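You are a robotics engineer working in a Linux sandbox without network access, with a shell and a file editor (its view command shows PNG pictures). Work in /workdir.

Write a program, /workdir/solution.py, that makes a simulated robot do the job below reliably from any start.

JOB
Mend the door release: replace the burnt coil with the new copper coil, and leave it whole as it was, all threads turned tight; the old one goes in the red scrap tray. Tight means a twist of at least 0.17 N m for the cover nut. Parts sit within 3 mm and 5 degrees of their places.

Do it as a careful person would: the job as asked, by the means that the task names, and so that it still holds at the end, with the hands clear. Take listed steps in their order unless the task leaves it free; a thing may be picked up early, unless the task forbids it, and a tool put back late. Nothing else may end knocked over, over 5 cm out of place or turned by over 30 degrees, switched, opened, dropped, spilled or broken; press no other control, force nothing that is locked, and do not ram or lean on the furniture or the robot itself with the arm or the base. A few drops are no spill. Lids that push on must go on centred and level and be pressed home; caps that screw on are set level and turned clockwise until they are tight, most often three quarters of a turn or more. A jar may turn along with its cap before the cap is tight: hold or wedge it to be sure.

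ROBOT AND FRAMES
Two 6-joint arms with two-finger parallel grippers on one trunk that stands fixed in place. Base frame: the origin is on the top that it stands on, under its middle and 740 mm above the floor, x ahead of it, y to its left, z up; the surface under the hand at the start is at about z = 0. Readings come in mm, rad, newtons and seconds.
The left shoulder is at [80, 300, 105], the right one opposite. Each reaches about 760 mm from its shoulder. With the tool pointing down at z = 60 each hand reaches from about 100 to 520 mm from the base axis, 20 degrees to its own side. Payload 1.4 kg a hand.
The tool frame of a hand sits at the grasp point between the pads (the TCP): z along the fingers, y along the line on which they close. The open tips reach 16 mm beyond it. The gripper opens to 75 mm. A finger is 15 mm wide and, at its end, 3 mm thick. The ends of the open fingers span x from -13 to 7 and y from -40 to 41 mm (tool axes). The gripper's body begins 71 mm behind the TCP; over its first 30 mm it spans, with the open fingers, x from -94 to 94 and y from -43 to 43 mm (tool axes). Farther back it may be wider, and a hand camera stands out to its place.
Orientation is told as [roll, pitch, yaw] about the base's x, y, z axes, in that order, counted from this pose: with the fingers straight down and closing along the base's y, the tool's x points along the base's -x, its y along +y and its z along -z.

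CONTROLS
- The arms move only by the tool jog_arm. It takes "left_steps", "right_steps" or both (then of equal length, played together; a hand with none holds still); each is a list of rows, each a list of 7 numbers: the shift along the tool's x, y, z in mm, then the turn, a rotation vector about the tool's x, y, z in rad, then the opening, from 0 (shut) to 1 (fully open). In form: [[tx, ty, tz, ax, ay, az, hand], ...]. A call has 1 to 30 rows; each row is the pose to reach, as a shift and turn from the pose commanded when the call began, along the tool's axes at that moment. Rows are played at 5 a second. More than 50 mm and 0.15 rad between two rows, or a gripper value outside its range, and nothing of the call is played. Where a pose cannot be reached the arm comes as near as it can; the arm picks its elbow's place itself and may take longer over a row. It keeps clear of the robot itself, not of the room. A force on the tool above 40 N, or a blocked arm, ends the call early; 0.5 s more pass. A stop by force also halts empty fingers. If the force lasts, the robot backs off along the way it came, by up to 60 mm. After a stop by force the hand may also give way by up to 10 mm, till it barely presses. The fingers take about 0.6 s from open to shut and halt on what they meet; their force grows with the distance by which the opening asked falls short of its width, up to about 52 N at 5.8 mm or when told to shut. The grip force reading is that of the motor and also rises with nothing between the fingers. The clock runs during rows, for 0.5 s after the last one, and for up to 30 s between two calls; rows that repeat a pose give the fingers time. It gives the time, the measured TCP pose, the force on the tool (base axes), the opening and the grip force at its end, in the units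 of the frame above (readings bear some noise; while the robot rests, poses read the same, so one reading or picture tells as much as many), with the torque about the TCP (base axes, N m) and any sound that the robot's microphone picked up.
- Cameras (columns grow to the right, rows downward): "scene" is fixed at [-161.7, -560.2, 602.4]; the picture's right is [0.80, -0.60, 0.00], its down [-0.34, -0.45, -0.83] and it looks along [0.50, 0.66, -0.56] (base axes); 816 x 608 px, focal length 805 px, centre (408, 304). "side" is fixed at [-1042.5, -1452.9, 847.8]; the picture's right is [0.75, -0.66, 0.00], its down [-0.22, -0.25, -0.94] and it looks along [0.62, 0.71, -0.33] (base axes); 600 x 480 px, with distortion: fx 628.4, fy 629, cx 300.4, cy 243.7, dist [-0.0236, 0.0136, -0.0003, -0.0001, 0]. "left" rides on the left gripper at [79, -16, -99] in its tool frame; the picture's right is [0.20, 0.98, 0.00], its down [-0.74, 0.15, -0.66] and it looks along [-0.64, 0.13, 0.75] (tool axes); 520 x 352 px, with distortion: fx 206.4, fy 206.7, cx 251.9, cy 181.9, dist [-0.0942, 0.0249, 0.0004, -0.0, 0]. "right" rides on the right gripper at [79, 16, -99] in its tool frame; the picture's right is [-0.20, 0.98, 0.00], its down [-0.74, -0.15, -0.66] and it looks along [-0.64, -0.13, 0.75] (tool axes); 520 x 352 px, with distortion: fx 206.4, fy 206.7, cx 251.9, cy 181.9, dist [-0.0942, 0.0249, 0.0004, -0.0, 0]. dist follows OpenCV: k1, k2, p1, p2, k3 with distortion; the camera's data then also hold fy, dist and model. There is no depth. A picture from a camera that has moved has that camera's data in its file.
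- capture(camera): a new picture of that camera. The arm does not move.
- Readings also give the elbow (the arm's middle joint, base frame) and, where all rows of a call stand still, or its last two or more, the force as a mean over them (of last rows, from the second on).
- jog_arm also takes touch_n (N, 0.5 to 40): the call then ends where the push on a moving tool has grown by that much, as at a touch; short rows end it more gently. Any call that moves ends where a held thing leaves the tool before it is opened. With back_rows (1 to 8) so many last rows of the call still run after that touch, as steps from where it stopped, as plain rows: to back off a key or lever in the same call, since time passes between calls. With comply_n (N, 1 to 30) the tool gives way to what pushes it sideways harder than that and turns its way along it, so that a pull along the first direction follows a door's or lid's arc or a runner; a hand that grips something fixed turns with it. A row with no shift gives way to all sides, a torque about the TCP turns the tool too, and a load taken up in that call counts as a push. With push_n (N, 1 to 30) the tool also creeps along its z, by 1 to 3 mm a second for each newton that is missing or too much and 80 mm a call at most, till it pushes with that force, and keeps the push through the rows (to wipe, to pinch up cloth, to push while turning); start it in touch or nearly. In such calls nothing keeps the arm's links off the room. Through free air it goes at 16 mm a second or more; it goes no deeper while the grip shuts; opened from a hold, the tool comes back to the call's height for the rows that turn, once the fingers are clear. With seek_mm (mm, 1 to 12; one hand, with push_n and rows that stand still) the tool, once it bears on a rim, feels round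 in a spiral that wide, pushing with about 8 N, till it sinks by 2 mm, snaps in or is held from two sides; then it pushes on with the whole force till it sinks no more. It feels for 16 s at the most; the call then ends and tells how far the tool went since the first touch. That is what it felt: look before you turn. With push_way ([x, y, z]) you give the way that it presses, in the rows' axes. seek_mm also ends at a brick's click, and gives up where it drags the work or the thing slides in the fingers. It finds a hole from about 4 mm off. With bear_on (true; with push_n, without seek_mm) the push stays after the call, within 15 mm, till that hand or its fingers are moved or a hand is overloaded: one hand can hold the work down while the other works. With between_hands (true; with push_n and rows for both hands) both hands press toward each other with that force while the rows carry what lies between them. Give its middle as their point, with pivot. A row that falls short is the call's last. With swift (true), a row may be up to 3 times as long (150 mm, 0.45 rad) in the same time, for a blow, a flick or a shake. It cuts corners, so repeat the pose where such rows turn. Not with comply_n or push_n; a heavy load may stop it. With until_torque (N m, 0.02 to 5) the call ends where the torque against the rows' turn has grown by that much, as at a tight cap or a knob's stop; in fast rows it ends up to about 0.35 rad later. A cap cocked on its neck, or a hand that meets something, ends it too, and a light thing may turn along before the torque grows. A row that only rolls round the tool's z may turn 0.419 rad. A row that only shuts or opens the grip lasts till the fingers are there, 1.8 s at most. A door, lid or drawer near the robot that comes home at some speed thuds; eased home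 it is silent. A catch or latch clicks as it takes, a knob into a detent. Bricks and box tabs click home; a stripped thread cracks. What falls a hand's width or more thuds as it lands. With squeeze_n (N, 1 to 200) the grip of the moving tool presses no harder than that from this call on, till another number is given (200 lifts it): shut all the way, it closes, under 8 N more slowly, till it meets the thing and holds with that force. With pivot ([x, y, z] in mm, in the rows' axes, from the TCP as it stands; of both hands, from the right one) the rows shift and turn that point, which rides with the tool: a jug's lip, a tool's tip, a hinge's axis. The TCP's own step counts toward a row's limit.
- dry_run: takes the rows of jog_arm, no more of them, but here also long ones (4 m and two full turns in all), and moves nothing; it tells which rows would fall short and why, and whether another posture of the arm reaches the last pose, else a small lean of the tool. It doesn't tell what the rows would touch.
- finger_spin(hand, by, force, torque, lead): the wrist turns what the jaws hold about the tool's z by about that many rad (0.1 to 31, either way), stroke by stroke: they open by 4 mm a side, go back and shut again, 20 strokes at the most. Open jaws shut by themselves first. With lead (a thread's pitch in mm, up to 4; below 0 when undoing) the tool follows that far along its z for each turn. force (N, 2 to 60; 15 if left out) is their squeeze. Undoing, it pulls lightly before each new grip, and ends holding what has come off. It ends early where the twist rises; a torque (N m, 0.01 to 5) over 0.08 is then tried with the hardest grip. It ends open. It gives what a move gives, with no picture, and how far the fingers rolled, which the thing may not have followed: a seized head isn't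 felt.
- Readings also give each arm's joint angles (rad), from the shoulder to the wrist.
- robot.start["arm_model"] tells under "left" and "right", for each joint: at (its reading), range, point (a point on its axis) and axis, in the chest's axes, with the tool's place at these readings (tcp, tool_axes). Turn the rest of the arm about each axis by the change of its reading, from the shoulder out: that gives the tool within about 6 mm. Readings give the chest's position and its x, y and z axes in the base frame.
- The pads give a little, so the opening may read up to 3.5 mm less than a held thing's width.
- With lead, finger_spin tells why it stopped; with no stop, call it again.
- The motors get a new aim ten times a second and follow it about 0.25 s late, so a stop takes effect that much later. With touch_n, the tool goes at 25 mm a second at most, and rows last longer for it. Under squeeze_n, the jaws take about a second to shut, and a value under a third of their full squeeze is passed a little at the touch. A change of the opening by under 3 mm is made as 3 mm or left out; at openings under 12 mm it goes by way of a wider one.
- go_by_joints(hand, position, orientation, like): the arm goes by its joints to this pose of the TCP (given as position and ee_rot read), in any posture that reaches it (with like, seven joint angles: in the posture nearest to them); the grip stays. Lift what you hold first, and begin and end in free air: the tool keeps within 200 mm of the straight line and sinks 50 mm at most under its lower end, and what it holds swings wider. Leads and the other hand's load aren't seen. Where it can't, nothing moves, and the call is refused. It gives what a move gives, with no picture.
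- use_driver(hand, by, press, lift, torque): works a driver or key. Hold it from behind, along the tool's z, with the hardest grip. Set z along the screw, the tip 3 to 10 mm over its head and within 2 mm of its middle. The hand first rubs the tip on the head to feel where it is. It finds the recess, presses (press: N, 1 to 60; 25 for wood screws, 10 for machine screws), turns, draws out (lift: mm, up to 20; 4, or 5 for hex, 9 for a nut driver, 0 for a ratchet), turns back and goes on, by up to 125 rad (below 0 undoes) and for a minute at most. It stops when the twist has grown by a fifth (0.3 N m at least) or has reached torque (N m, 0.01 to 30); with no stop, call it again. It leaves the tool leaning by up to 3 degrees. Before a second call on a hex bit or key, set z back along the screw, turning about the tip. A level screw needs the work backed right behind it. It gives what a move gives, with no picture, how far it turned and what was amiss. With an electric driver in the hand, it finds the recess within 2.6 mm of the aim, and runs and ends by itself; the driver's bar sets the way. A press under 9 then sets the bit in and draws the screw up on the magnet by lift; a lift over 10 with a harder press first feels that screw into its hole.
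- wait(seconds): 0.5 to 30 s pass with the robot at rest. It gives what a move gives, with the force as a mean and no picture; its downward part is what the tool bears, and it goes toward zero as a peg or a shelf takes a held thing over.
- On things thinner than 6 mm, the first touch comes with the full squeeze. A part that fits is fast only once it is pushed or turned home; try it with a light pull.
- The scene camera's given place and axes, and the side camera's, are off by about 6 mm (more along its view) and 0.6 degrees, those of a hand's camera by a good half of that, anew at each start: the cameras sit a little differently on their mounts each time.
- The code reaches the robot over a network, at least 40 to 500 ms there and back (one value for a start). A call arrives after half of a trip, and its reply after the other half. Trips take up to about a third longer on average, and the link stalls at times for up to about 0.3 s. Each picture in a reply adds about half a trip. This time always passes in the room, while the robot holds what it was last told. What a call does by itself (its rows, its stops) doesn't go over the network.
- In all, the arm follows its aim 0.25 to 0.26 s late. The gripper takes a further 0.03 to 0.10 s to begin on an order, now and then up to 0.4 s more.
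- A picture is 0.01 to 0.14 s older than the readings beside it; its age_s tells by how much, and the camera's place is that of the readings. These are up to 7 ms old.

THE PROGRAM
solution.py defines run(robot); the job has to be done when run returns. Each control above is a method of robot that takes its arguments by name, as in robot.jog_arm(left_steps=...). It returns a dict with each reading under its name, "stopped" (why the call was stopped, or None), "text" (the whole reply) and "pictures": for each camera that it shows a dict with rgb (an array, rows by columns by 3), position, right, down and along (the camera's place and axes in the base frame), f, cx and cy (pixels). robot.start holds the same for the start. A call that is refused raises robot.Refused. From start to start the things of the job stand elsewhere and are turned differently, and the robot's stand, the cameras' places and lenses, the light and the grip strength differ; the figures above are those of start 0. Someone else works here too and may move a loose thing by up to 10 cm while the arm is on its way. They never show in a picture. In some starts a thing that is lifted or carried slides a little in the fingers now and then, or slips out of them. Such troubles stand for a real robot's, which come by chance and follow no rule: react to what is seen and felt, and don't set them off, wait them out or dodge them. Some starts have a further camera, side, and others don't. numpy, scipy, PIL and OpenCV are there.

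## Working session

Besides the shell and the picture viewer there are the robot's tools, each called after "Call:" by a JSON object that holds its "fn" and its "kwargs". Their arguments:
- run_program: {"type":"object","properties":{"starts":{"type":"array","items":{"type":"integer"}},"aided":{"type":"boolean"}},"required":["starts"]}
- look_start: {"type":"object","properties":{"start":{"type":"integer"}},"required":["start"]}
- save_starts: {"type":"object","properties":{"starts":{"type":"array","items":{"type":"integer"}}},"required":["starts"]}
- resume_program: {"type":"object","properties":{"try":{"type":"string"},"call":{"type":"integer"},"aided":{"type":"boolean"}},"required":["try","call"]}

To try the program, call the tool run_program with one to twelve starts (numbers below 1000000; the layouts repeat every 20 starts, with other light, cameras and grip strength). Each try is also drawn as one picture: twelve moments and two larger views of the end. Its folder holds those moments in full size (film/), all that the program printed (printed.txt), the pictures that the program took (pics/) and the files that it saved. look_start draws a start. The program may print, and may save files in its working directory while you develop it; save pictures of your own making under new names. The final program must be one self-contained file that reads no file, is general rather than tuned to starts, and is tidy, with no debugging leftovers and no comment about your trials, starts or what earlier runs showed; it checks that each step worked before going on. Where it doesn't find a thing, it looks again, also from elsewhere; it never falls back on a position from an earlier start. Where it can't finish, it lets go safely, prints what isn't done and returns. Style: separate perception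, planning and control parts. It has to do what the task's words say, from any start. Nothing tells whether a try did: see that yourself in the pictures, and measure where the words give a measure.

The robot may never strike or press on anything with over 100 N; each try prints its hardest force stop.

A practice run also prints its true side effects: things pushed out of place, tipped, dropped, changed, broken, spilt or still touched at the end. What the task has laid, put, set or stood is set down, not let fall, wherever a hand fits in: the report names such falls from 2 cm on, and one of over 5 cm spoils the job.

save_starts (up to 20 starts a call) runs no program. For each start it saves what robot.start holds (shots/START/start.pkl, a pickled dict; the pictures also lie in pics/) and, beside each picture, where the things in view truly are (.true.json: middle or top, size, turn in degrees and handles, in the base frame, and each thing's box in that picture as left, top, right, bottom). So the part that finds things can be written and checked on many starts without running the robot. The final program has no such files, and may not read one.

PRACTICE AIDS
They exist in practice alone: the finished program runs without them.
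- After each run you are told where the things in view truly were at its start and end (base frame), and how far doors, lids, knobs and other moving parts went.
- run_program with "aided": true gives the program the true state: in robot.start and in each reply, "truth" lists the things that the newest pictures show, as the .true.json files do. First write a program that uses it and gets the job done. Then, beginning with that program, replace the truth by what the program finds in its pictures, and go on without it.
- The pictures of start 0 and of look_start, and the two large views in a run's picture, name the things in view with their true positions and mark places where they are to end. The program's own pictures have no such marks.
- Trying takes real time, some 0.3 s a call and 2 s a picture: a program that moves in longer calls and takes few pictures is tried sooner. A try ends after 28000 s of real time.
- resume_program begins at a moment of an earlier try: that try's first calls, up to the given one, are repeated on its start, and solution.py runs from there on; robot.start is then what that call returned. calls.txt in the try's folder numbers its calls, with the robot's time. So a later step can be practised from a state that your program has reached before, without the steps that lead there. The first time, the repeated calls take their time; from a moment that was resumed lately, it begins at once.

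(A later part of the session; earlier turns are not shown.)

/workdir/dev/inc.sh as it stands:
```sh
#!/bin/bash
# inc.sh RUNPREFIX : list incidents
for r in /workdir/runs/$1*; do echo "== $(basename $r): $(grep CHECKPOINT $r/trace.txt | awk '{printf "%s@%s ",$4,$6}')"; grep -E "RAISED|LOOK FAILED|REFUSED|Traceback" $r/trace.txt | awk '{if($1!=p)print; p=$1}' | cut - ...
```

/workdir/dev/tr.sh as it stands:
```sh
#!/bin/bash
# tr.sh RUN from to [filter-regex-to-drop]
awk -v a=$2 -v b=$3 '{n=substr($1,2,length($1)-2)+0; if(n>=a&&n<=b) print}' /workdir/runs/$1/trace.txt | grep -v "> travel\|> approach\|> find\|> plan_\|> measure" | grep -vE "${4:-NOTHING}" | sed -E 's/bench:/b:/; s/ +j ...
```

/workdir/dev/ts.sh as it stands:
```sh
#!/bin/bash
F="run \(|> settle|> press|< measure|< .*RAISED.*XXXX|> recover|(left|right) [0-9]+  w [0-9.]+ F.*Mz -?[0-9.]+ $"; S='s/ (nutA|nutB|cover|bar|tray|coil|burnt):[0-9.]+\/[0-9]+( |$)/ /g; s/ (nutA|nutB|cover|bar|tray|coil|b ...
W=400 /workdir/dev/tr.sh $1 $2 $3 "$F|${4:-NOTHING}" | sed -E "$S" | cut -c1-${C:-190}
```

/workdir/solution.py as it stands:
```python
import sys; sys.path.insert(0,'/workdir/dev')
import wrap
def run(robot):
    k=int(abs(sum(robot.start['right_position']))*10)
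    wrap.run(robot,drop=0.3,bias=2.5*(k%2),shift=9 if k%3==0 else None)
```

Call:
{"fn": "run_program", "kwargs": {"starts": [141,142,152,161,162,172,151,148,158,154,147,143], "aided": true}}

```text
start 141: the program ran to its end; ended at 1586 s after 587 calls; force stops 0; side effects: none; picture: runs/031_start141/film.png
truly, at the start (base frame, mm): copper coil middle [306.0, 328.0, 22.0], turned 24.0 degrees; release cover middle [235.0, 60.0, 41.0], turned -90.0 degrees; cover nut middle [235.0, 92.0, 70.0], turned -90.0 degrees; cover nut middle [235.0, 28.0, 70.0], turned -90.0 degrees; red scrap tray top [255.0, -215.0, 12.0], turned -90.0 degrees; yellow duster middle [517.0, -372.0, 21.0], its own corners [[602.0, -328.0, 1.0], [563.0, -416.0, 1.0], [567.0, -401.0, 3.0], [461.0, -282.0, 1.0]], 22% lying open; red scrap tray middle [255.0, -215.0, 22.0], turned -90.0 degrees; release leaflet middle [502.0, 103.0, 133.0], turned -90.0 degrees; orange t-shirt middle [517.0, 483.0, 44.0], its own corners (two of the hem, then the upper outer ends) [[423.0, 475.0, 4.0], [527.0, 502.0, 2.0], [436.0, 354.0, 12.0], [448.0, 542.0, 1.0]], the middle of its top edge [627.0, 451.0, 4.0], 12% lying open; repair board middle [255.0, 50.0, 8.0], turned -90.0 degrees; release body middle [235.0, 30.0, 40.0], turned -90.0 degrees
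truly, at the end (base frame, mm): copper coil middle [236.0, 60.0, 34.0], turned -90.0 degrees; release cover middle [235.0, 59.0, 41.0], turned -90.0 degrees; cover nut middle [236.0, 92.0, 70.0], turned -26.0 degrees; cover nut middle [235.0, 28.0, 70.0], turned 131.0 degrees; burnt coil middle [256.0, -215.0, 26.0], turned -180.0 degrees; red scrap tray top [255.0, -215.0, 12.0], turned -90.0 degrees; red scrap tray middle [255.0, -215.0, 22.0], turned -90.0 degrees; yellow duster middle [517.0, -372.0, 21.0], its own corners [[602.0, -328.0, 1.0], [563.0, -416.0, 1.0], [567.0, -401.0, 3.0], [461.0, -282.0, 1.0]], 22% lying open; repair board middle [255.0, 50.0, 8.0], turned -90.0 degrees; orange t-shirt middle [517.0, 483.0, 44.0], its own corners (two of the hem, then the upper outer ends) [[423.0, 475.0, 4.0], [527.0, 502.0, 2.0], [436.0, 354.0, 12.0], [448.0, 542.0, 1.0]], the middle of its top edge [627.0, 451.0, 4.0], 12% lying open; release body middle [235.0, 30.0, 40.0], turned -90.0 degrees; release leaflet middle [523.0, 97.0, 133.0], turned -87.0 degrees
Trying again: the cover nut slipped out of the left hand.
Trying again: the cover nut slipped out of the left hand.
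OK calls 587 looks 162 t 1585.9 real 2511

start 142: the program ran to its end; ended at 947 s after 263 calls; force stops 0; side effects: none; picture: runs/031_start142/film.png
truly, at the start (base frame, mm): copper coil middle [276.0, 381.0, 22.0], turned 120.0 degrees; release cover middle [235.0, 110.0, 41.0], turned -90.0 degrees; cover nut middle [235.0, 142.0, 70.0], turned -90.0 degrees; cover nut middle [235.0, 78.0, 70.0], turned -90.0 degrees; red scrap tray top [255.0, -165.0, 12.0], turned -90.0 degrees; yellow duster middle [517.0, -322.0, 21.0], its own corners [[602.0, -278.0, 1.0], [563.0, -366.0, 1.0], [567.0, -351.0, 3.0], [461.0, -232.0, 1.0]], 22% lying open; red scrap tray middle [255.0, -165.0, 22.0], turned -90.0 degrees; release leaflet middle [525.0, 67.0, 133.0], turned -88.0 degrees; repair board middle [255.0, 100.0, 8.0], turned -90.0 degrees; orange t-shirt middle [517.0, 533.0, 44.0], its own corners (two of the hem, then the upper outer ends) [[423.0, 525.0, 4.0], [527.0, 552.0, 2.0], [436.0, 404.0, 12.0], [448.0, 592.0, 1.0]], the middle of its top edge [627.0, 501.0, 4.0], 12% lying open; release body middle [235.0, 80.0, 40.0], turned -90.0 degrees
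truly, at the end (base frame, mm): copper coil middle [276.0, 381.0, 22.0], turned 121.0 degrees; coil retainer middle [166.0, 106.0, 13.0], turned -90.0 degrees; release cover middle [329.0, 191.0, 29.0], turned -90.0 degrees; cover nut middle [235.0, 213.0, 16.0], turned -81.0 degrees; cover nut middle [318.0, 84.0, 16.0], turned 123.0 degrees; burnt coil middle [250.0, -152.0, 30.0], turned 118.0 degrees; red scrap tray top [255.0, -165.0, 12.0], turned -90.0 degrees; red scrap tray middle [255.0, -165.0, 22.0], turned -90.0 degrees; repair board middle [255.0, 100.0, 8.0], turned -90.0 degrees; yellow duster middle [517.0, -322.0, 21.0], its own corners [[602.0, -278.0, 1.0], [563.0, -366.0, 1.0], [567.0, -351.0, 3.0], [461.0, -232.0, 1.0]], 22% lying open; release body middle [235.0, 80.0, 40.0], turned -90.0 degrees; orange t-shirt middle [517.0, 533.0, 44.0], its own corners (two of the hem, then the upper outer ends) [[423.0, 525.0, 4.0], [527.0, 552.0, 2.0], [436.0, 404.0, 12.0], [448.0, 592.0, 1.0]], the middle of its top edge [627.0, 501.0, 4.0], 12% lying open; release leaflet middle [525.0, 67.0, 133.0], turned -88.0 degrees
Trying again: the scrap tray is not where it was.
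Trying again: the burnt coil is not where it was.
STOPPED at step 8 put the burnt coil in the scrap tray the burnt coil is nowhere to be seen
FAILED calls 263 looks 68 t 947.2 real 2011

start 152: the program ran to its end; ended at 660 s after 272 calls; force stops 0; side effects: release coil is still touched; picture: runs/031_start152/film.png
truly, at the start (base frame, mm): copper coil middle [258.0, 182.0, 22.0], turned -66.0 degrees; release cover middle [235.0, -90.0, 41.0], turned -90.0 degrees; cover nut middle [235.0, -58.0, 70.0], turned -90.0 degrees; cover nut middle [235.0, -122.0, 70.0], turned -90.0 degrees; red scrap tray top [255.0, -365.0, 12.0], turned -90.0 degrees; orange t-shirt middle [516.0, 333.0, 43.0], its own corners (two of the hem, then the upper outer ends) [[423.0, 325.0, 3.0], [527.0, 352.0, 2.0], [437.0, 204.0, 12.0], [448.0, 392.0, 1.0]], the middle of its top edge [627.0, 301.0, 4.0], 12% lying open; red scrap tray middle [255.0, -365.0, 22.0], turned -90.0 degrees; release leaflet middle [523.0, -86.0, 133.0], turned -89.0 degrees; release body middle [235.0, -120.0, 40.0], turned -90.0 degrees; repair board middle [255.0, -100.0, 8.0], turned -90.0 degrees; yellow duster middle [517.0, -522.0, 21.0], its own corners [[602.0, -478.0, 1.0], [563.0, -566.0, 1.0], [567.0, -551.0, 3.0], [461.0, -432.0, 1.0]], 22% lying open
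truly, at the end (base frame, mm): copper coil middle [260.0, 194.0, 35.0], turned -64.0 degrees; coil retainer middle [168.0, -11.0, 13.0], turned -90.0 degrees; release cover middle [330.0, -83.0, 29.0], turned -90.0 degrees; cover nut middle [156.0, -97.0, 16.0], turned 120.0 degrees; cover nut middle [154.0, -155.0, 16.0], turned 123.0 degrees; burnt coil middle [254.0, -365.0, 26.0], turned -180.0 degrees; red scrap tray top [255.0, -365.0, 12.0], turned -90.0 degrees; red scrap tray middle [255.0, -365.0, 22.0], turned -90.0 degrees; release body middle [235.0, -120.0, 40.0], turned -90.0 degrees; repair board middle [255.0, -100.0, 8.0], turned -90.0 degrees; orange t-shirt middle [516.0, 333.0, 43.0], its own corners (two of the hem, then the upper outer ends) [[423.0, 325.0, 3.0], [527.0, 352.0, 2.0], [437.0, 204.0, 12.0], [448.0, 392.0, 1.0]], the middle of its top edge [627.0, 301.0, 4.0], 12% lying open; yellow duster middle [517.0, -522.0, 21.0], its own corners [[602.0, -478.0, 1.0], [563.0, -566.0, 1.0], [567.0, -551.0, 3.0], [461.0, -432.0, 1.0]], 22% lying open; release leaflet middle [523.0, -86.0, 133.0], turned -89.0 degrees
Trying again: the new coil is not where it was.
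Trying again: the left hand does not make out the bench.
Trying again: the left hand does not make out the bench.
Trying again: the left hand does not make out the bench.
Trying again: the left hand does not make out the bench.
Trying again: the left hand does not make out the bench.
Trying again: the left hand does not make out the bench.
Trying again: the left hand does not make out the bench.
Trying again: the left hand does not make out the bench.
Trying again: the left hand does not make out the bench.
STOPPED at step 9 fit the new coil it went wrong too often
While withdrawing: the left hand does not make out the bench.
While withdrawing: the left hand does not make out the bench.
While withdrawing: the left hand does not make out the bench.
FAILED calls 272 looks 69 t 659.6 real 1055

start 161: the program ran to its end; ended at 2058 s after 500 calls; force stops 0; side effects: none; picture: runs/031_start161/film.png
truly, at the start (base frame, mm): copper coil middle [306.0, 328.0, 22.0], turned 24.0 degrees; release cover middle [235.0, 60.0, 41.0], turned -90.0 degrees; cover nut middle [235.0, 92.0, 70.0], turned -90.0 degrees; cover nut middle [235.0, 28.0, 70.0], turned -90.0 degrees; red scrap tray top [255.0, -215.0, 12.0], turned -90.0 degrees; yellow duster middle [517.0, -372.0, 21.0], its own corners [[602.0, -328.0, 1.0], [563.0, -416.0, 1.0], [567.0, -401.0, 3.0], [461.0, -282.0, 1.0]], 22% lying open; red scrap tray middle [255.0, -215.0, 22.0], turned -90.0 degrees; release leaflet middle [502.0, 103.0, 133.0], turned -90.0 degrees; orange t-shirt middle [517.0, 483.0, 44.0], its own corners (two of the hem, then the upper outer ends) [[423.0, 475.0, 4.0], [527.0, 502.0, 2.0], [436.0, 354.0, 12.0], [448.0, 542.0, 1.0]], the middle of its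 top edge [627.0, 451.0, 4.0], 12% lying open; repair board middle [255.0, 50.0, 8.0], turned -90.0 degrees; release body middle [235.0, 30.0, 40.0], turned -90.0 degrees
truly, at the end (base frame, mm): copper coil middle [235.0, 61.0, 34.0], turned -90.0 degrees; coil retainer middle [235.0, 61.0, 53.0], turned -90.0 degrees; release cover middle [291.0, 38.0, 29.0], turned -91.0 degrees; cover nut middle [235.0, 163.0, 16.0], turned 120.0 degrees; cover nut middle [253.0, -99.0, 16.0], turned 119.0 degrees; burnt coil middle [256.0, -215.0, 26.0], turned -180.0 degrees; red scrap tray top [255.0, -215.0, 12.0], turned -90.0 degrees; red scrap tray middle [255.0, -215.0, 22.0], turned -90.0 degrees; yellow duster middle [517.0, -372.0, 21.0], its own corners [[602.0, -328.0, 1.0], [563.0, -416.0, 1.0], [567.0, -401.0, 3.0], [461.0, -282.0, 1.0]], 22% lying open; repair board middle [255.0, 50.0, 8.0], turned -90.0 degrees; orange t-shirt middle [517.0, 483.0, 44.0], its own corners (two of the hem, then the upper outer ends) [[423.0, 475.0, 4.0], [527.0, 502.0, 2.0], [436.0, 354.0, 12.0], [448.0, 542.0, 1.0]], the middle of its top edge [627.0, 451.0, 4.0], 12% lying open; release leaflet middle [502.0, 103.0, 133.0], turned -90.0 degrees; release body middle [235.0, 31.0, 40.0], turned -90.0 degrees
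Trying again: the cover nut slipped out of the left hand.
Trying again: the scrap tray is not where it was.
Trying again: the new coil is not where it was.
Trying again: the left hand does not make out the bench.
Trying again: the left hand does not make out the bench.
Trying again: the left hand does not make out the bench.
Trying again: the cover nut is not where it was.
Trying again: the left hand does not make out the bench.
Trying again: the left hand does not make out the bench.
Trying again: the cover nut is not where it was.
Trying again: the new coil is not where it was.
Trying again: the cover slipped out of the left hand.
Trying again: the jaws do not have the cover squarely.
Trying again: the cover is not where it was.
Trying again: the cover is not where it was.
Trying again: the cover is not where it was.
Trying again: the cover is not where it was.
Trying again: the cover is not where it was.
Trying again: the cover is not where it was.
Trying again: the cover is not where it was.
Trying again: the cover is not where it was.
STOPPED at step 11 fit the cover it went wrong too often
FAILED calls 500 looks 160 t 2058.2 real 4074

start 162: the program ran to its end; ended at 964 s after 390 calls; force stops 0; side effects: none; picture: runs/031_start162/film.png
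truly, at the start (base frame, mm): copper coil middle [276.0, 381.0, 22.0], turned 120.0 degrees; release cover middle [235.0, 110.0, 41.0], turned -90.0 degrees; cover nut middle [235.0, 142.0, 70.0], turned -90.0 degrees; cover nut middle [235.0, 78.0, 70.0], turned -90.0 degrees; red scrap tray top [255.0, -165.0, 12.0], turned -90.0 degrees; yellow duster middle [517.0, -322.0, 21.0], its own corners [[602.0, -278.0, 1.0], [563.0, -366.0, 1.0], [567.0, -351.0, 3.0], [461.0, -232.0, 1.0]], 22% lying open; red scrap tray middle [255.0, -165.0, 22.0], turned -90.0 degrees; release leaflet middle [525.0, 67.0, 133.0], turned -88.0 degrees; repair board middle [255.0, 100.0, 8.0], turned -90.0 degrees; orange t-shirt middle [517.0, 533.0, 44.0], its own corners (two of the hem, then the upper outer ends) [[423.0, 525.0, 4.0], [527.0, 552.0, 2.0], [436.0, 404.0, 12.0], [448.0, 592.0, 1.0]], the middle of its top edge [627.0, 501.0, 4.0], 12% lying open; release body middle [235.0, 80.0, 40.0], turned -90.0 degrees; brown postal box lid middle [455.0, -315.0, -193.0], turned to 0.0 degrees (shut 90.0, open 0.0); brown postal box right lid wing middle [458.0, -420.0, -193.0], turned to 0.0 degrees (shut 90.0, open 0.0); brown postal box lid flap middle [551.0, -315.0, -193.0], turned to 0.0 degrees (shut 90.0, open 0.0)
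truly, at the end (base frame, mm): copper coil middle [235.0, 110.0, 34.0], turned 90.0 degrees; release cover middle [237.0, 110.0, 41.0], turned -90.0 degrees; cover nut middle [283.0, 213.0, 16.0], turned -85.0 degrees; cover nut middle [320.0, 72.0, 16.0], turned 126.0 degrees; burnt coil middle [255.0, -163.0, 26.0], turned 179.0 degrees; red scrap tray top [255.0, -165.0, 12.0], turned -90.0 degrees; repair board middle [255.0, 100.0, 8.0], turned -90.0 degrees; release body middle [236.0, 80.0, 40.0], turned -90.0 degrees; red scrap tray middle [255.0, -165.0, 22.0], turned -90.0 degrees; yellow duster middle [517.0, -322.0, 21.0], its own corners [[602.0, -278.0, 1.0], [563.0, -366.0, 1.0], [567.0, -351.0, 3.0], [461.0, -232.0, 1.0]], 22% lying open; release leaflet middle [525.0, 67.0, 133.0], turned -88.0 degrees; brown postal box lid middle [455.0, -315.0, -193.0], turned to 0.0 degrees (shut 90.0, open 0.0); brown postal box right lid wing middle [458.0, -420.0, -193.0], turned to 0.0 degrees (shut 90.0, open 0.0); orange t-shirt middle [517.0, 533.0, 44.0], its own corners (two of the hem, then the upper outer ends) [[423.0, 525.0, 4.0], [527.0, 552.0, 2.0], [436.0, 404.0, 12.0], [448.0, 592.0, 1.0]], the middle of its top edge [627.0, 501.0, 4.0], 12% lying open
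truly, parts that move: brown postal box lid turns from 90 (shut) to 0 (open) degrees: 0 at the start, 0 to 0 on the way, 0 at the end; brown postal box right lid wing turns from 90 (shut) to 0 (open) degrees: 0 at the start, 0 to 0 on the way, 0 at the end; brown postal box lid flap turns from 90 (shut) to 0 (open) degrees: 0 at the start, 0 to 0 on the way, 0 at the end
Trying again: the cover nut slipped out of the left hand.
Trying again: the retainer bar slipped out of the left hand.
Trying again: the left hand does not make out the bench.
Trying again: the left hand does not make out the bench.
Trying again: the cover nut slipped out of the left hand.
Trying again: the left arm fell short of a pose.
Trying again: the left arm fell short of a pose.
Trying again: the left arm fell short of a pose.
Trying again: the left arm fell short of a pose.
Trying again: the left arm fell short of a pose.
Trying again: the left arm fell short of a pose.
Trying again: the left arm fell short of a pose.
Trying again: the left arm fell short of a pose.
Trying again: the left arm fell short of a pose.
STOPPED at step 12 screw a cover nut on tight it went wrong too often
While withdrawing: the left arm fell short of a pose.
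While withdrawing: the left arm fell short of a pose.
While withdrawing: the left arm fell short of a pose.
FAILED calls 389 looks 111 t 963.6 real 1557

start 172: the program ran to its end; ended at 1640 s after 553 calls; force stops 0; side effects: none; picture: runs/031_start172/film.png
truly, at the start (base frame, mm): copper coil middle [258.0, 182.0, 22.0], turned -66.0 degrees; release cover middle [235.0, -90.0, 41.0], turned -90.0 degrees; cover nut middle [235.0, -58.0, 70.0], turned -90.0 degrees; cover nut middle [235.0, -122.0, 70.0], turned -90.0 degrees; red scrap tray top [255.0, -365.0, 12.0], turned -90.0 degrees; orange t-shirt middle [516.0, 333.0, 43.0], its own corners (two of the hem, then the upper outer ends) [[423.0, 325.0, 3.0], [527.0, 352.0, 2.0], [437.0, 204.0, 12.0], [448.0, 392.0, 1.0]], the middle of its top edge [627.0, 301.0, 4.0], 12% lying open; red scrap tray middle [255.0, -365.0, 22.0], turned -90.0 degrees; release leaflet middle [523.0, -86.0, 133.0], turned -89.0 degrees; release body middle [235.0, -120.0, 40.0], turned -90.0 degrees; repair board middle [255.0, -100.0, 8.0], turned -90.0 degrees; yellow duster middle [517.0, -522.0, 21.0], its own corners [[602.0, -478.0, 1.0], [563.0, -566.0, 1.0], [567.0, -551.0, 3.0], [461.0, -432.0, 1.0]], 22% lying open
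truly, at the end (base frame, mm): copper coil middle [235.0, -90.0, 34.0], turned -90.0 degrees; coil retainer middle [235.0, -90.0, 53.0], turned -90.0 degrees; release cover middle [234.0, -90.0, 41.0], turned -90.0 degrees; cover nut middle [235.0, -57.0, 70.0], turned 92.0 degrees; cover nut middle [235.0, -121.0, 70.0], turned 54.0 degrees; burnt coil middle [254.0, -363.0, 26.0], turned -179.0 degrees; red scrap tray top [255.0, -365.0, 12.0], turned -90.0 degrees; red scrap tray middle [255.0, -365.0, 22.0], turned -90.0 degrees; release body middle [235.0, -119.0, 40.0], turned -90.0 degrees; orange t-shirt middle [516.0, 333.0, 43.0], its own corners (two of the hem, then the upper outer ends) [[423.0, 325.0, 3.0], [527.0, 352.0, 2.0], [437.0, 204.0, 12.0], [448.0, 392.0, 1.0]], the middle of its top edge [627.0, 301.0, 4.0], 12% lying open; repair board middle [255.0, -100.0, 8.0], turned -90.0 degrees; yellow duster middle [517.0, -522.0, 21.0], its own corners [[602.0, -478.0, 1.0], [563.0, -566.0, 1.0], [567.0, -551.0, 3.0], [461.0, -432.0, 1.0]], 22% lying open; release leaflet middle [523.0, -86.0, 133.0], turned -89.0 degrees
Trying again: the scrap tray is not where it was.
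Trying again: the cover slipped out of the right hand.
Trying again: the cover nut slipped out of the right hand.
OK calls 553 looks 150 t 1640.3 real 3087

start 151: the program ran to its end; ended at 1086 s after 355 calls; force stops 0; side effects: none; picture: runs/031_start151/film.png
truly, at the start (base frame, mm): copper coil middle [329.0, 367.0, 22.0], turned 131.0 degrees; release cover middle [285.0, 60.0, 41.0], turned -90.0 degrees; cover nut middle [285.0, 92.0, 70.0], turned -90.0 degrees; cover nut middle [285.0, 28.0, 70.0], turned -90.0 degrees; red scrap tray top [305.0, -215.0, 12.0], turned -90.0 degrees; red scrap tray middle [305.0, -215.0, 22.0], turned -90.0 degrees; yellow duster middle [567.0, -372.0, 21.0], its own corners [[652.0, -328.0, 1.0], [613.0, -416.0, 1.0], [617.0, -401.0, 3.0], [511.0, -282.0, 1.0]], 22% lying open; orange t-shirt middle [567.0, 483.0, 44.0], its own corners (two of the hem, then the upper outer ends) [[473.0, 475.0, 4.0], [577.0, 502.0, 2.0], [486.0, 354.0, 12.0], [498.0, 542.0, 1.0]], the middle of its top edge [677.0, 451.0, 4.0], 12% lying open; repair board middle [305.0, 50.0, 8.0], turned -90.0 degrees; release leaflet middle [565.0, 34.0, 133.0], turned -90.0 degrees; release body middle [285.0, 30.0, 40.0], turned -90.0 degrees
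truly, at the end (base frame, mm): copper coil middle [253.0, 202.0, 21.0], turned 109.0 degrees; coil retainer middle [218.0, 56.0, 13.0], turned -91.0 degrees; release cover middle [380.0, 140.0, 29.0], turned -90.0 degrees; cover nut middle [347.0, 231.0, 16.0], turned 89.0 degrees; cover nut middle [366.0, 32.0, 16.0], turned 61.0 degrees; burnt coil middle [304.0, -215.0, 26.0], turned 1.0 degrees; red scrap tray top [305.0, -215.0, 12.0], turned -90.0 degrees; red scrap tray middle [305.0, -215.0, 22.0], turned -90.0 degrees; repair board middle [305.0, 50.0, 8.0], turned -90.0 degrees; release body middle [285.0, 30.0, 40.0], turned -90.0 degrees; orange t-shirt middle [567.0, 483.0, 44.0], its own corners (two of the hem, then the upper outer ends) [[473.0, 475.0, 4.0], [577.0, 502.0, 2.0], [486.0, 354.0, 12.0], [498.0, 542.0, 1.0]], the middle of its top edge [677.0, 451.0, 4.0], 12% lying open; yellow duster middle [567.0, -372.0, 21.0], its own corners [[652.0, -328.0, 1.0], [613.0, -416.0, 1.0], [617.0, -401.0, 3.0], [511.0, -282.0, 1.0]], 22% lying open; release leaflet middle [565.0, 34.0, 133.0], turned -90.0 degrees
Trying again: the burnt coil slipped out of the right hand.
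Trying again: the new coil slipped out of the left hand.
Trying again: the cover nut is not where it was.
Trying again: the left hand does not make out the bench.
Trying again: the retainer bar is not where it was.
Trying again: the new coil is not where it was.
Trying again: the cover nut is not where it was.
Trying again: the cover nut is not where it was.
Trying again: the cover nut is not where it was.
Trying again: the left hand does not make out the bench.
Trying again: the left hand does not make out the bench.
STOPPED at step 9 fit the new coil it went wrong too often
FAILED calls 355 looks 101 t 1086.3 real 2118

start 148: the program ran to its end; ended at 1918 s after 691 calls; force stops 0; side effects: none; picture: runs/031_start148/film.png
truly, at the start (base frame, mm): copper coil middle [250.0, 366.0, 22.0], turned 122.0 degrees; release cover middle [285.0, 60.0, 41.0], turned -90.0 degrees; cover nut middle [285.0, 92.0, 70.0], turned -90.0 degrees; cover nut middle [285.0, 28.0, 70.0], turned -90.0 degrees; red scrap tray top [305.0, -215.0, 12.0], turned -90.0 degrees; red scrap tray middle [305.0, -215.0, 22.0], turned -90.0 degrees; yellow duster middle [567.0, -372.0, 21.0], its own corners [[652.0, -328.0, 1.0], [613.0, -416.0, 1.0], [617.0, -401.0, 3.0], [511.0, -282.0, 1.0]], 22% lying open; orange t-shirt middle [567.0, 483.0, 44.0], its own corners (two of the hem, then the upper outer ends) [[473.0, 475.0, 4.0], [577.0, 502.0, 2.0], [486.0, 354.0, 12.0], [498.0, 542.0, 1.0]], the middle of its top edge [677.0, 451.0, 4.0], 12% lying open; release leaflet middle [575.0, 77.0, 133.0], turned -93.0 degrees; repair board middle [305.0, 50.0, 8.0], turned -90.0 degrees; release body middle [285.0, 30.0, 40.0], turned -90.0 degrees
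truly, at the end (base frame, mm): copper coil middle [285.0, 61.0, 34.0], turned -90.0 degrees; release cover middle [284.0, 61.0, 41.0], turned -90.0 degrees; cover nut middle [285.0, 92.0, 70.0], turned -60.0 degrees; cover nut middle [285.0, 28.0, 70.0], turned 46.0 degrees; burnt coil middle [304.0, -215.0, 26.0], turned -179.0 degrees; red scrap tray top [305.0, -215.0, 12.0], turned -90.0 degrees; red scrap tray middle [305.0, -215.0, 22.0], turned -90.0 degrees; repair board middle [305.0, 50.0, 8.0], turned -90.0 degrees; yellow duster middle [567.0, -372.0, 21.0], its own corners [[652.0, -328.0, 1.0], [613.0, -416.0, 1.0], [617.0, -401.0, 3.0], [511.0, -282.0, 1.0]], 22% lying open; release body middle [285.0, 30.0, 40.0], turned -90.0 degrees; orange t-shirt middle [567.0, 483.0, 44.0], its own corners (two of the hem, then the upper outer ends) [[473.0, 475.0, 4.0], [577.0, 502.0, 2.0], [486.0, 354.0, 12.0], [498.0, 542.0, 1.0]], the middle of its top edge [677.0, 451.0, 4.0], 12% lying open; release leaflet middle [575.0, 77.0, 133.0], turned -93.0 degrees
Trying again: the left hand does not make out the bench.
Trying again: the left hand does not make out the bench.
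Trying again: the new coil slipped out of the left hand.
Trying again: the cover nut is not where it was.
Trying again: the nut has not caught its thread.
Trying again: the cover nut slipped out of the left hand.
OK calls 691 looks 202 t 1918.1 real 3277

start 158: the program ran to its end; ended at 2179 s after 713 calls; force stops 0; side effects: none; picture: runs/031_start158/film.png
truly, at the start (base frame, mm): copper coil middle [253.0, 291.0, 22.0], turned -177.0 degrees; release cover middle [285.0, 60.0, 41.0], turned -90.0 degrees; cover nut middle [285.0, 92.0, 70.0], turned -90.0 degrees; cover nut middle [285.0, 28.0, 70.0], turned -90.0 degrees; red scrap tray middle [305.0, -215.0, 22.0], turned -90.0 degrees; yellow duster middle [567.0, -372.0, 21.0], its own corners [[652.0, -328.0, 1.0], [613.0, -416.0, 1.0], [617.0, -401.0, 3.0], [511.0, -282.0, 1.0]], 22% lying open; orange t-shirt middle [567.0, 483.0, 44.0], its own corners (two of the hem, then the upper outer ends) [[473.0, 475.0, 4.0], [577.0, 502.0, 2.0], [486.0, 354.0, 12.0], [498.0, 542.0, 1.0]], the middle of its top edge [677.0, 451.0, 4.0], 12% lying open; release leaflet middle [575.0, 73.0, 133.0], turned -92.0 degrees; repair board middle [305.0, 50.0, 8.0], turned -90.0 degrees; release body middle [285.0, 30.0, 40.0], turned -90.0 degrees
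truly, at the end (base frame, mm): copper coil middle [286.0, 60.0, 34.0], turned 90.0 degrees; release cover middle [286.0, 60.0, 41.0], turned -90.0 degrees; cover nut middle [285.0, 92.0, 70.0], turned 20.0 degrees; cover nut middle [285.0, 28.0, 70.0], turned -170.0 degrees; burnt coil middle [305.0, -215.0, 26.0], turned -179.0 degrees; red scrap tray top [305.0, -215.0, 12.0], turned -90.0 degrees; red scrap tray middle [305.0, -215.0, 22.0], turned -90.0 degrees; repair board middle [305.0, 50.0, 8.0], turned -90.0 degrees; yellow duster middle [567.0, -372.0, 21.0], its own corners [[652.0, -328.0, 1.0], [613.0, -416.0, 1.0], [617.0, -401.0, 3.0], [511.0, -282.0, 1.0]], 22% lying open; release body middle [285.0, 30.0, 40.0], turned -90.0 degrees; orange t-shirt middle [567.0, 483.0, 44.0], its own corners (two of the hem, then the upper outer ends) [[473.0, 475.0, 4.0], [577.0, 502.0, 2.0], [486.0, 354.0, 12.0], [498.0, 542.0, 1.0]], the middle of its top edge [677.0, 451.0, 4.0], 12% lying open; release leaflet middle [575.0, 73.0, 133.0], turned -92.0 degrees
Trying again: the cover slipped out of the left hand.
Trying again: the left hand does not make out the bench.
Trying again: the left hand does not make out the bench.
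Trying again: the new coil slipped out of the left hand.
Trying again: the retainer bar slipped out of the left hand.
Trying again: the cover slipped out of the left hand.
Trying again: the cover nut slipped out of the left hand.
Trying again: the cover nut slipped out of the left hand.
Trying again: the right hand does not settle at the cover nut.
OK calls 713 looks 214 t 2178.8 real 3563

start 154: the program ran to its end; ended at 1734 s after 697 calls; force stops 0; side effects: none; picture: runs/031_start154/film.png
truly, at the start (base frame, mm): copper coil middle [382.0, 268.0, 22.0], turned 47.0 degrees; release cover middle [335.0, 10.0, 41.0], turned -90.0 degrees; cover nut middle [335.0, 42.0, 70.0], turned -90.0 degrees; cover nut middle [335.0, -22.0, 70.0], turned -90.0 degrees; red scrap tray top [355.0, -265.0, 12.0], turned -90.0 degrees; red scrap tray middle [355.0, -265.0, 22.0], turned -90.0 degrees; yellow duster middle [617.0, -422.0, 21.0], its own corners [[702.0, -378.0, 1.0], [663.0, -466.0, 1.0], [667.0, -451.0, 3.0], [561.0, -332.0, 1.0]], 22% lying open; orange t-shirt middle [617.0, 433.0, 44.0], its own corners (two of the hem, then the upper outer ends) [[523.0, 425.0, 4.0], [627.0, 452.0, 2.0], [536.0, 304.0, 12.0], [548.0, 492.0, 1.0]], the middle of its top edge [727.0, 401.0, 4.0], 12% lying open; release body middle [335.0, -20.0, 40.0], turned -90.0 degrees; repair board middle [355.0, 0.0, 8.0], turned -90.0 degrees; release leaflet middle [633.0, 21.0, 133.0], turned -90.0 degrees
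truly, at the end (base frame, mm): copper coil middle [336.0, 10.0, 34.0], turned -91.0 degrees; release cover middle [336.0, 10.0, 41.0], turned -90.0 degrees; cover nut middle [336.0, 42.0, 70.0], turned 39.0 degrees; cover nut middle [335.0, -22.0, 70.0], turned 35.0 degrees; burnt coil middle [353.0, -265.0, 26.0], turned -180.0 degrees; red scrap tray top [355.0, -265.0, 12.0], turned -90.0 degrees; red scrap tray middle [355.0, -265.0, 22.0], turned -90.0 degrees; release body middle [335.0, -20.0, 40.0], turned -90.0 degrees; repair board middle [355.0, 0.0, 8.0], turned -90.0 degrees; yellow duster middle [617.0, -422.0, 21.0], its own corners [[702.0, -378.0, 1.0], [663.0, -466.0, 1.0], [667.0, -451.0, 3.0], [561.0, -332.0, 1.0]], 22% lying open; orange t-shirt middle [617.0, 433.0, 44.0], its own corners (two of the hem, then the upper outer ends) [[523.0, 425.0, 4.0], [627.0, 452.0, 2.0], [536.0, 304.0, 12.0], [548.0, 492.0, 1.0]], the middle of its top edge [727.0, 401.0, 4.0], 12% lying open
Trying again: the cover slipped out of the right hand.
Trying again: the burnt coil slipped out of the right hand.
Trying again: the burnt coil is not where it was.
OK calls 697 looks 215 t 1734.2 real 3345

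start 147: the program ran to its end; ended at 2263 s after 785 calls; force stops 0; side effects: none; picture: runs/031_start147/film.png
truly, at the start (base frame, mm): copper coil middle [264.0, 230.0, 22.0], turned -136.0 degrees; release cover middle [285.0, -40.0, 41.0], turned -90.0 degrees; cover nut middle [285.0, -8.0, 70.0], turned -90.0 degrees; cover nut middle [285.0, -72.0, 70.0], turned -90.0 degrees; red scrap tray top [305.0, -315.0, 12.0], turned -90.0 degrees; red scrap tray middle [305.0, -315.0, 22.0], turned -90.0 degrees; orange t-shirt middle [567.0, 383.0, 44.0], its own corners (two of the hem, then the upper outer ends) [[473.0, 375.0, 4.0], [577.0, 402.0, 2.0], [486.0, 254.0, 12.0], [498.0, 442.0, 1.0]], the middle of its top edge [677.0, 351.0, 4.0], 12% lying open; release body middle [285.0, -70.0, 40.0], turned -90.0 degrees; yellow duster middle [567.0, -472.0, 21.0], its own corners [[652.0, -428.0, 1.0], [613.0, -516.0, 1.0], [617.0, -501.0, 3.0], [511.0, -382.0, 1.0]], 22% lying open; repair board middle [305.0, -50.0, 8.0], turned -90.0 degrees; release leaflet middle [577.0, -14.0, 133.0], turned -90.0 degrees
truly, at the end (base frame, mm): copper coil middle [285.0, -40.0, 34.0], turned 90.0 degrees; coil retainer middle [285.0, -40.0, 53.0], turned 90.0 degrees; release cover middle [284.0, -41.0, 41.0], turned -90.0 degrees; cover nut middle [285.0, -8.0, 70.0], turned 57.0 degrees; cover nut middle [285.0, -72.0, 70.0], turned -23.0 degrees; burnt coil middle [303.0, -315.0, 26.0], turned -179.0 degrees; red scrap tray top [305.0, -315.0, 12.0], turned -90.0 degrees; red scrap tray middle [305.0, -315.0, 22.0], turned -90.0 degrees; release body middle [285.0, -70.0, 40.0], turned -90.0 degrees; orange t-shirt middle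 [567.0, 383.0, 44.0], its own corners (two of the hem, then the upper outer ends) [[473.0, 375.0, 4.0], [577.0, 402.0, 2.0], [486.0, 254.0, 12.0], [498.0, 442.0, 1.0]], the middle of its top edge [677.0, 351.0, 4.0], 12% lying open; repair board middle [305.0, -50.0, 8.0], turned -90.0 degrees; yellow duster middle [567.0, -472.0, 21.0], its own corners [[652.0, -428.0, 1.0], [613.0, -516.0, 1.0], [617.0, -501.0, 3.0], [511.0, -382.0, 1.0]], 22% lying open; release leaflet middle [577.0, -14.0, 133.0], turned -90.0 degrees
Trying again: the cover nut slipped out of the right hand.
Trying again: the cover slipped out of the right hand.
Trying again: the right hand does not settle at the cover.
Trying again: the jaws do not have the cover squarely.
Trying again: the retainer bar slipped out of the right hand.
Trying again: the burnt coil slipped out of the right hand.
Trying again: the new coil slipped out of the left hand.
Trying again: the cover nut is not where it was.
Trying again: the retainer bar slipped out of the left hand.
Trying again: the retainer bar had to be drawn clear.
Trying again: the right hand does not settle at the retainer bar.
Trying again: the retainer bar had to be drawn clear.
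Trying again: the cover nut slipped out of the right hand.
OK calls 785 looks 236 t 2262.7 real 4286

start 143: the program ran to its end; ended at 1875 s after 749 calls; force stops 0; side effects: none; picture: runs/031_start143/film.png
truly, at the start (base frame, mm): copper coil middle [400.0, 200.0, 22.0], turned 166.0 degrees; release cover middle [285.0, 10.0, 41.0], turned -90.0 degrees; cover nut middle [285.0, 42.0, 70.0], turned -90.0 degrees; cover nut middle [285.0, -22.0, 70.0], turned -90.0 degrees; red scrap tray top [305.0, -265.0, 12.0], turned -90.0 degrees; red scrap tray middle [305.0, -265.0, 22.0], turned -90.0 degrees; yellow duster middle [567.0, -422.0, 21.0], its own corners [[652.0, -378.0, 1.0], [613.0, -466.0, 1.0], [617.0, -451.0, 3.0], [511.0, -332.0, 1.0]], 22% lying open; orange t-shirt middle [567.0, 433.0, 44.0], its own corners (two of the hem, then the upper outer ends) [[473.0, 425.0, 4.0], [577.0, 452.0, 2.0], [486.0, 304.0, 12.0], [498.0, 492.0, 1.0]], the middle of its top edge [677.0, 401.0, 4.0], 12% lying open; release body middle [285.0, -20.0, 40.0], turned -90.0 degrees; release leaflet middle [581.0, -42.0, 133.0], turned -90.0 degrees; repair board middle [305.0, 0.0, 8.0], turned -90.0 degrees; brown postal box right lid wing middle [508.0, -520.0, -193.0], turned to 0.0 degrees (shut 90.0, open 0.0)
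truly, at the end (base frame, mm): copper coil middle [286.0, 10.0, 34.0], turned 89.0 degrees; release cover middle [285.0, 11.0, 41.0], turned -90.0 degrees; cover nut middle [286.0, 42.0, 70.0], turned -90.0 degrees; cover nut middle [286.0, -22.0, 70.0], turned 70.0 degrees; burnt coil middle [301.0, -267.0, 26.0], turned -180.0 degrees; red scrap tray top [305.0, -265.0, 12.0], turned -90.0 degrees; red scrap tray middle [305.0, -265.0, 22.0], turned -90.0 degrees; release body middle [286.0, -20.0, 40.0], turned -90.0 degrees; orange t-shirt middle [567.0, 433.0, 44.0], its own corners (two of the hem, then the upper outer ends) [[473.0, 425.0, 4.0], [577.0, 452.0, 2.0], [486.0, 304.0, 12.0], [498.0, 492.0, 1.0]], the middle of its top edge [677.0, 401.0, 4.0], 12% lying open; yellow duster middle [567.0, -422.0, 21.0], its own corners [[652.0, -378.0, 1.0], [613.0, -466.0, 1.0], [617.0, -451.0, 3.0], [511.0, -332.0, 1.0]], 22% lying open; repair board middle [305.0, 0.0, 8.0], turned -90.0 degrees; release leaflet middle [581.0, -42.0, 133.0], turned -90.0 degrees
truly, parts that move: brown postal box right lid wing turns from 90 (shut) to 0 (open) degrees: 0 at the start, 0 to 0 on the way, 0 at the end
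Trying again: stopped in row 3 (right hand): the held thing left the tool; the commanded pose is now the measured one.
Trying again: the retainer bar slipped out of the left hand.
Trying again: the right hand does not settle at the scrap tray.
Trying again: the burnt coil slipped out of the right hand.
Trying again: the new coil slipped out of the left hand.
Trying again: the left hand does not settle at the cover nut.
Trying again: the left hand does not settle at the cover nut.
OK calls 749 looks 229 t 1875.3 real 3285
```

```bash
cd /workdir && cp dev/core027.py solution.py; dev/inc.sh 031 | cut -c1-130 | grep -v "slipped out"
```

```text
== 031_start141: 0@0 1@7 2@14 3@14 4@14 5@98 6@208 7@224 8@239 9@258 10@277 11@299 12@321 13@418 14@582 
== 031_start142: 0@0 1@7 2@14 3@14 4@14 5@91 6@174 7@190 8@205 
[225] < put_down RAISED the burnt coil is not where it was
[261] < find RAISED the burnt coil is nowhere to be seen
== 031_start143: 0@0 1@7 2@14 3@14 4@14 5@116 6@201 7@219 8@250 9@331 10@452 11@479 12@502 13@591 14@744 
[96] < turn_nut RAISED stopped in row 3 (right hand): the held thing left the tool; the commanded pose is now 
[278] < settle RAISED the right hand does not settle at the scrap tray
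[609] < settle RAISED the left hand does not settle at the cover nut
[628] < settle RAISED the left hand does not settle at the cover nut
== 031_start147: 0@0 1@7 2@14 3@14 4@14 5@100 6@183 7@242 8@273 9@320 10@387 11@513 12@537 13@638 14@780 
[203] < settle RAISED the right hand does not settle at the cover
[212] < pick RAISED the jaws do not have the cover squarely
[334] < find RAISED the cover nut is not where it was
[418] < pick RAISED the retainer bar had to be drawn clear
[444] < settle RAISED the right hand does not settle at the retainer bar
[453] < pick RAISED the retainer bar had to be drawn clear
== 031_start148: 0@0 1@7 2@14 3@14 4@14 5@98 6@183 7@199 8@214 9@235 10@358 11@377 12@399 13@583 14@686 
[238] LOOK FAILED (-34.2 307.6 39.3)(0.9 -0.4 -55.9)
[241] LOOK FAILED (-35.4 307.4 63.7)(-0.3 0.2 -56.0)
[269] < find RAISED the cover nut is not where it was
[435] < start_nut RAISED the nut has not caught its thread
== 031_start151: 0@0 1@7 2@14 3@14 4@14 5@98 6@183 7@199 8@216 9@283 
[315] < seek_fallen RAISED the cover nut is not where it was
[318] LOOK FAILED (13.0 76.9 137.1)(-0.0 -0.1 -0.0)
[321] < find RAISED the retainer bar is not where it was
[330] < pick RAISED the new coil is not where it was
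[333] < find RAISED the cover nut is not where it was
[336] < find RAISED the cover nut is not where it was
[341] < seek_fallen RAISED the cover nut is not where it was
[350] LOOK FAILED (-36.4 133.2 39.3)(-0.4 -35.4 19.9)
[353] LOOK FAILED (-50.9 127.3 63.9)(0.3 -35.1 19.3)
== 031_start152: 0@0 1@7 2@14 3@14 4@14 5@97 6@180 7@195 8@210 9@226 
[229] < pick RAISED the new coil is not where it was
[239] LOOK FAILED (49.2 257.4 46.3)(0.2 0.2 24.6)
[242] LOOK FAILED (48.4 257.1 49.7)(-0.2 0.3 24.5)
[245] LOOK FAILED (48.3 257.1 49.3)(-0.0 0.1 24.3)
[248] LOOK FAILED (47.0 258.5 49.5)(0.2 0.3 23.8)
[251] LOOK FAILED (47.5 256.0 46.9)(0.3 0.9 23.7)
[254] LOOK FAILED (48.2 257.4 47.6)(-0.2 0.2 23.4)
[257] LOOK FAILED (47.7 256.8 47.9)(0.1 0.8 23.4)
[260] LOOK FAILED (48.4 256.9 48.1)(-0.2 0.4 23.5)
[263] LOOK FAILED (46.8 257.7 46.4)(0.5 0.7 23.4)
[266] LOOK FAILED (47.7 257.4 48.4)(-0.1 0.3 23.1)
[269] LOOK FAILED (49.3 256.7 49.7)(-0.2 0.2 23.1)
[272] LOOK FAILED (47.4 256.2 48.8)(-0.1 0.5 23.0)
== 031_start154: 0@0 1@7 2@14 3@14 4@14 5@100 6@203 7@240 8@257 9@327 10@356 11@376 12@403 13@505 14@692 
[308] < pick RAISED the burnt coil is not where it was
== 031_start158: 0@0 1@7 2@14 3@14 4@14 5@100 6@183 7@200 8@218 9@239 10@303 11@338 12@401 13@520 14@708 
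[242] LOOK FAILED (-32.4 233.3 80.6)(0.2 -0.3 3.1)
[245] LOOK FAILED (-34.8 233.7 73.6)(0.1 0.7 3.7)
[576] < settle RAISED the right hand does not settle at the cover nut
== 031_start161: 0@0 1@7 2@14 3@14 4@14 5@98 6@205 7@220 8@236 9@279 10@364 11@384 
[282] < pick RAISED the new coil is not where it was
[290] LOOK FAILED (88.0 238.1 50.2)(0.1 -0.7 21.3)
[293] LOOK FAILED (94.6 244.9 49.8)(0.1 -0.3 21.1)
[296] LOOK FAILED (95.9 243.6 49.8)(0.0 -0.6 21.0)
[309] < seek_fallen RAISED the cover nut is not where it was
[325] LOOK FAILED (2.6 94.7 44.3)(-0.9 1.1 -91.4)
[328] LOOK FAILED (9.3 90.8 50.1)(-0.3 0.2 -92.0)
[336] < survey RAISED the cover nut is not where it was
[339] < pick RAISED the new coil is not where it was
[410] < pick RAISED the jaws do not have the cover squarely
[423] < settle RAISED the cover is not where it was
[436] < settle RAISED the cover is not where it was
[447] < settle RAISED the cover is not where it was
[458] < pick RAISED the cover is not where it was
[468] < pick RAISED the cover is not where it was
[478] < pick RAISED the cover is not where it was
[488] < pick RAISED the cover is not where it was
[498] < pick RAISED the cover is not where it was
== 031_start162: 0@0 1@7 2@14 3@14 4@17 5@95 6@196 7@211 8@227 9@250 10@291 11@313 12@333 
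[254] LOOK FAILED (39.1 274.3 63.7)(0.2 -0.5 120.8)
[257] LOOK FAILED (40.5 271.9 65.5)(-0.1 0.0 120.5)
[366] REFUSED go_by_joints it found no way there; nothing moved
[369] < travel RAISED the left arm fell short of a pose
[371] < travel RAISED the left arm fell short of a pose
[373] < travel RAISED the left arm fell short of a pose
[375] < travel RAISED the left arm fell short of a pose
[377] < travel RAISED the left arm fell short of a pose
[379] < travel RAISED the left arm fell short of a pose
[381] < travel RAISED the left arm fell short of a pose
[383] < travel RAISED the left arm fell short of a pose
[385] < travel RAISED the left arm fell short of a pose
[387] < travel RAISED the left arm fell short of a pose
[389] < travel RAISED the left arm fell short of a pose
== 031_start172: 0@0 1@7 2@14 3@14 4@14 5@97 6@180 7@195 8@210 9@250 10@275 11@296 12@334 13@429 14@548 
```

```bash
cd /workdir; cmp solution.py dev/core027.py && echo "solution = core027"; grep -l "INJECT bench" runs/031*/trace.txt; echo; C=200 dev/ts.sh 031_start142 205 232 | grep -vE "> spot|> locate" | head -50
```

```text
solution = core027
runs/031_start148/trace.txt
runs/031_start151/trace.txt
runs/031_start152/trace.txt
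runs/031_start158/trace.txt
runs/031_start161/trace.txt
runs/031_start162/trace.txt

[205] look (-68.8 -6.7 48.5)(-0.1 -0.3 -90.6)  b:0.74/253 bar:0.83/130 
[205] CHECKPOINT step 8 call 205
[205] STEP 8 put the burnt coil in the scrap tray
[205] < plan_pick <0.64 left (0.0 0.0 28.0)(0.0 0.0 0.0) 46.91>
[205] > pick  burnt left (0.0 0.0 28.0)(0.0 0.0 0.0) 46.91
[206] left 10  w 47.1 F [-1.5, 0.8, 2.6] Mz 0.06 
[207] look (0.0 2.4 81.9)(-0.4 0.2 -90.1)  b:0.76/256 burnt:0.49/56
[208] left 9  w 47.1 F [-1.5, 0.0, 3.3] Mz 0.02 
[209] look (0.8 2.5 48.6)(0.4 0.5 -90.0)  b:0.66/216 burnt:0.56/58
[210] left 9  w 47.1 F [-1.7, -0.8, 4.1] Mz 0.08 
[211] look (-0.4 -0.7 47.9)(-0.2 -0.1 -90.1)  b:0.64/223 burnt:0.58/58
[212] left 4 {'squeeze_n': 28} w 25.8 F [-0.4, -0.1, 0.4] Mz 0.03 
[213] left 12  w 25.8 F [1.0, 0.6, -5.5] Mz -0.04 
[214] look (0.5 -1.3 111.7)(-0.2 -0.1 -90.1)  b:0.81/296 burnt:0.65/54HELD(0.4 -0.2 -28.5)(0.0 -0.4 0.3)at(0.3 -1.7 83.3)(-0.2 -0.4 -89.9)err(0.3 -1.6 -1.1)
[215] left 19  w 25.8 F [-3.8, 16.8, -6.0] Mz 0.08 
[216] look (17.3 -271.4 61.1)(-0.3 0.0 179.8)  b:0.52/114 burnt:0.64/56HELD(0.7 -0.1 -28.8)(0.0 -0.7 0.3)at(16.6 -271.1 32.3)(-0.3 -0.7 -180.0)err(-2.3 -0.2 -6.1) tray:0.17/166err(-5.3 3.1 -0.8)
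[216] < locate_upright ev625 q0.27 (20.2 -275.3 8.0)up(0.00 0.00 1.00)
[216] RECOVER step 8 call 216
[217] left 6  w 25.8 F [-2.3, 6.2, -1.8] Mz -0.04 
[217] > park  burnt
[217] < plan_parking (-9.8 -277.0 8.0)(0.0 0.0 179.9)
[218] left 7  w 25.8 F [3.9, -13.6, 1.3] Mz -0.07 
[219] look (-13.0 -276.8 63.8)(-0.9 0.3 179.3)  b:0.71/99 burnt:0.37/61HELD(0.7 -0.1 -28.8)(0.0 -0.7 0.3)at(-13.6 -276.3 35.0)(-0.9 -0.4 179.6)err(-1.5 -1.5 -2.4)tilt1
[220] left 4  w 25.8 F [1.8, -13.5, 8.8] Mz 0.0 
[220] > put_down  left burnt (-9.8 -277.0 8.0)(0.0 0.0 179.9)
[221] left 7  w 25.8 F [1.7, -10.6, 11.6] Mz -0.02 
[222] look (-12.9 -273.9 63.1)(1.3 1.0 179.5)  b:0.73/95 burnt:0.38/61HELD(0.7 -0.1 -28.8)(0.0 -0.7 0.3)at(-13.2 -274.5 34.3)(1.3 0.3 179.8)err(-1.2 -1.2 -3.1)tilt2
[223] left 4  w 46.7 F [1.5, -4.8, 1.2] Mz -0.01 
[224] left 6  w 46.7 F [-2.4, 10.1, -4.7] Mz 0.03 
[225] look (-12.8 -275.0 66.5)(1.6 1.1 179.4)  b:0.71/95 burnt:0.18/87err(-28.2 -12.2 -8.4)tilt90
[225] < locate_upright ev22 q0.16 (9.3 -264.2 8.0)up(0.00 0.00 1.00)
[225] < put_down RAISED the burnt coil is not where it was
[225] < park RAISED the burnt coil is not where it was
[225] RECOVER step 8 call 225
[226] left 6  w 46.7 F [-1.4, 5.3, -2.7] Mz 0.01 
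[226] > rest  left
[227] left 29  w 74.9 F [0.4, -0.7, -4.4] Mz -0.04 
[228] left 9  w 74.9 F [-6.6, -2.9, -5.4] Mz -0.07 
[229] right 13  w 74.9 F [-4.6, -3.7, -3.2] Mz 0.06 
[230] look (-18.1 -273.6 136.0)(0.7 0.3 0.2)  b:0.80/214 
[230] > seek_fallen  right  burnt 
[230] < locate ev61 q0.64 (0.9 -264.7 28.9)up(1.00 0.05 0.01)
[231] right 14  w 74.9 F [-0.4, 0.7, 3.4] Mz 0.08 
[232] look (12.0 -261.0 78.0)(-0.3 0.5 -56.8)  b:0.77/43 
```

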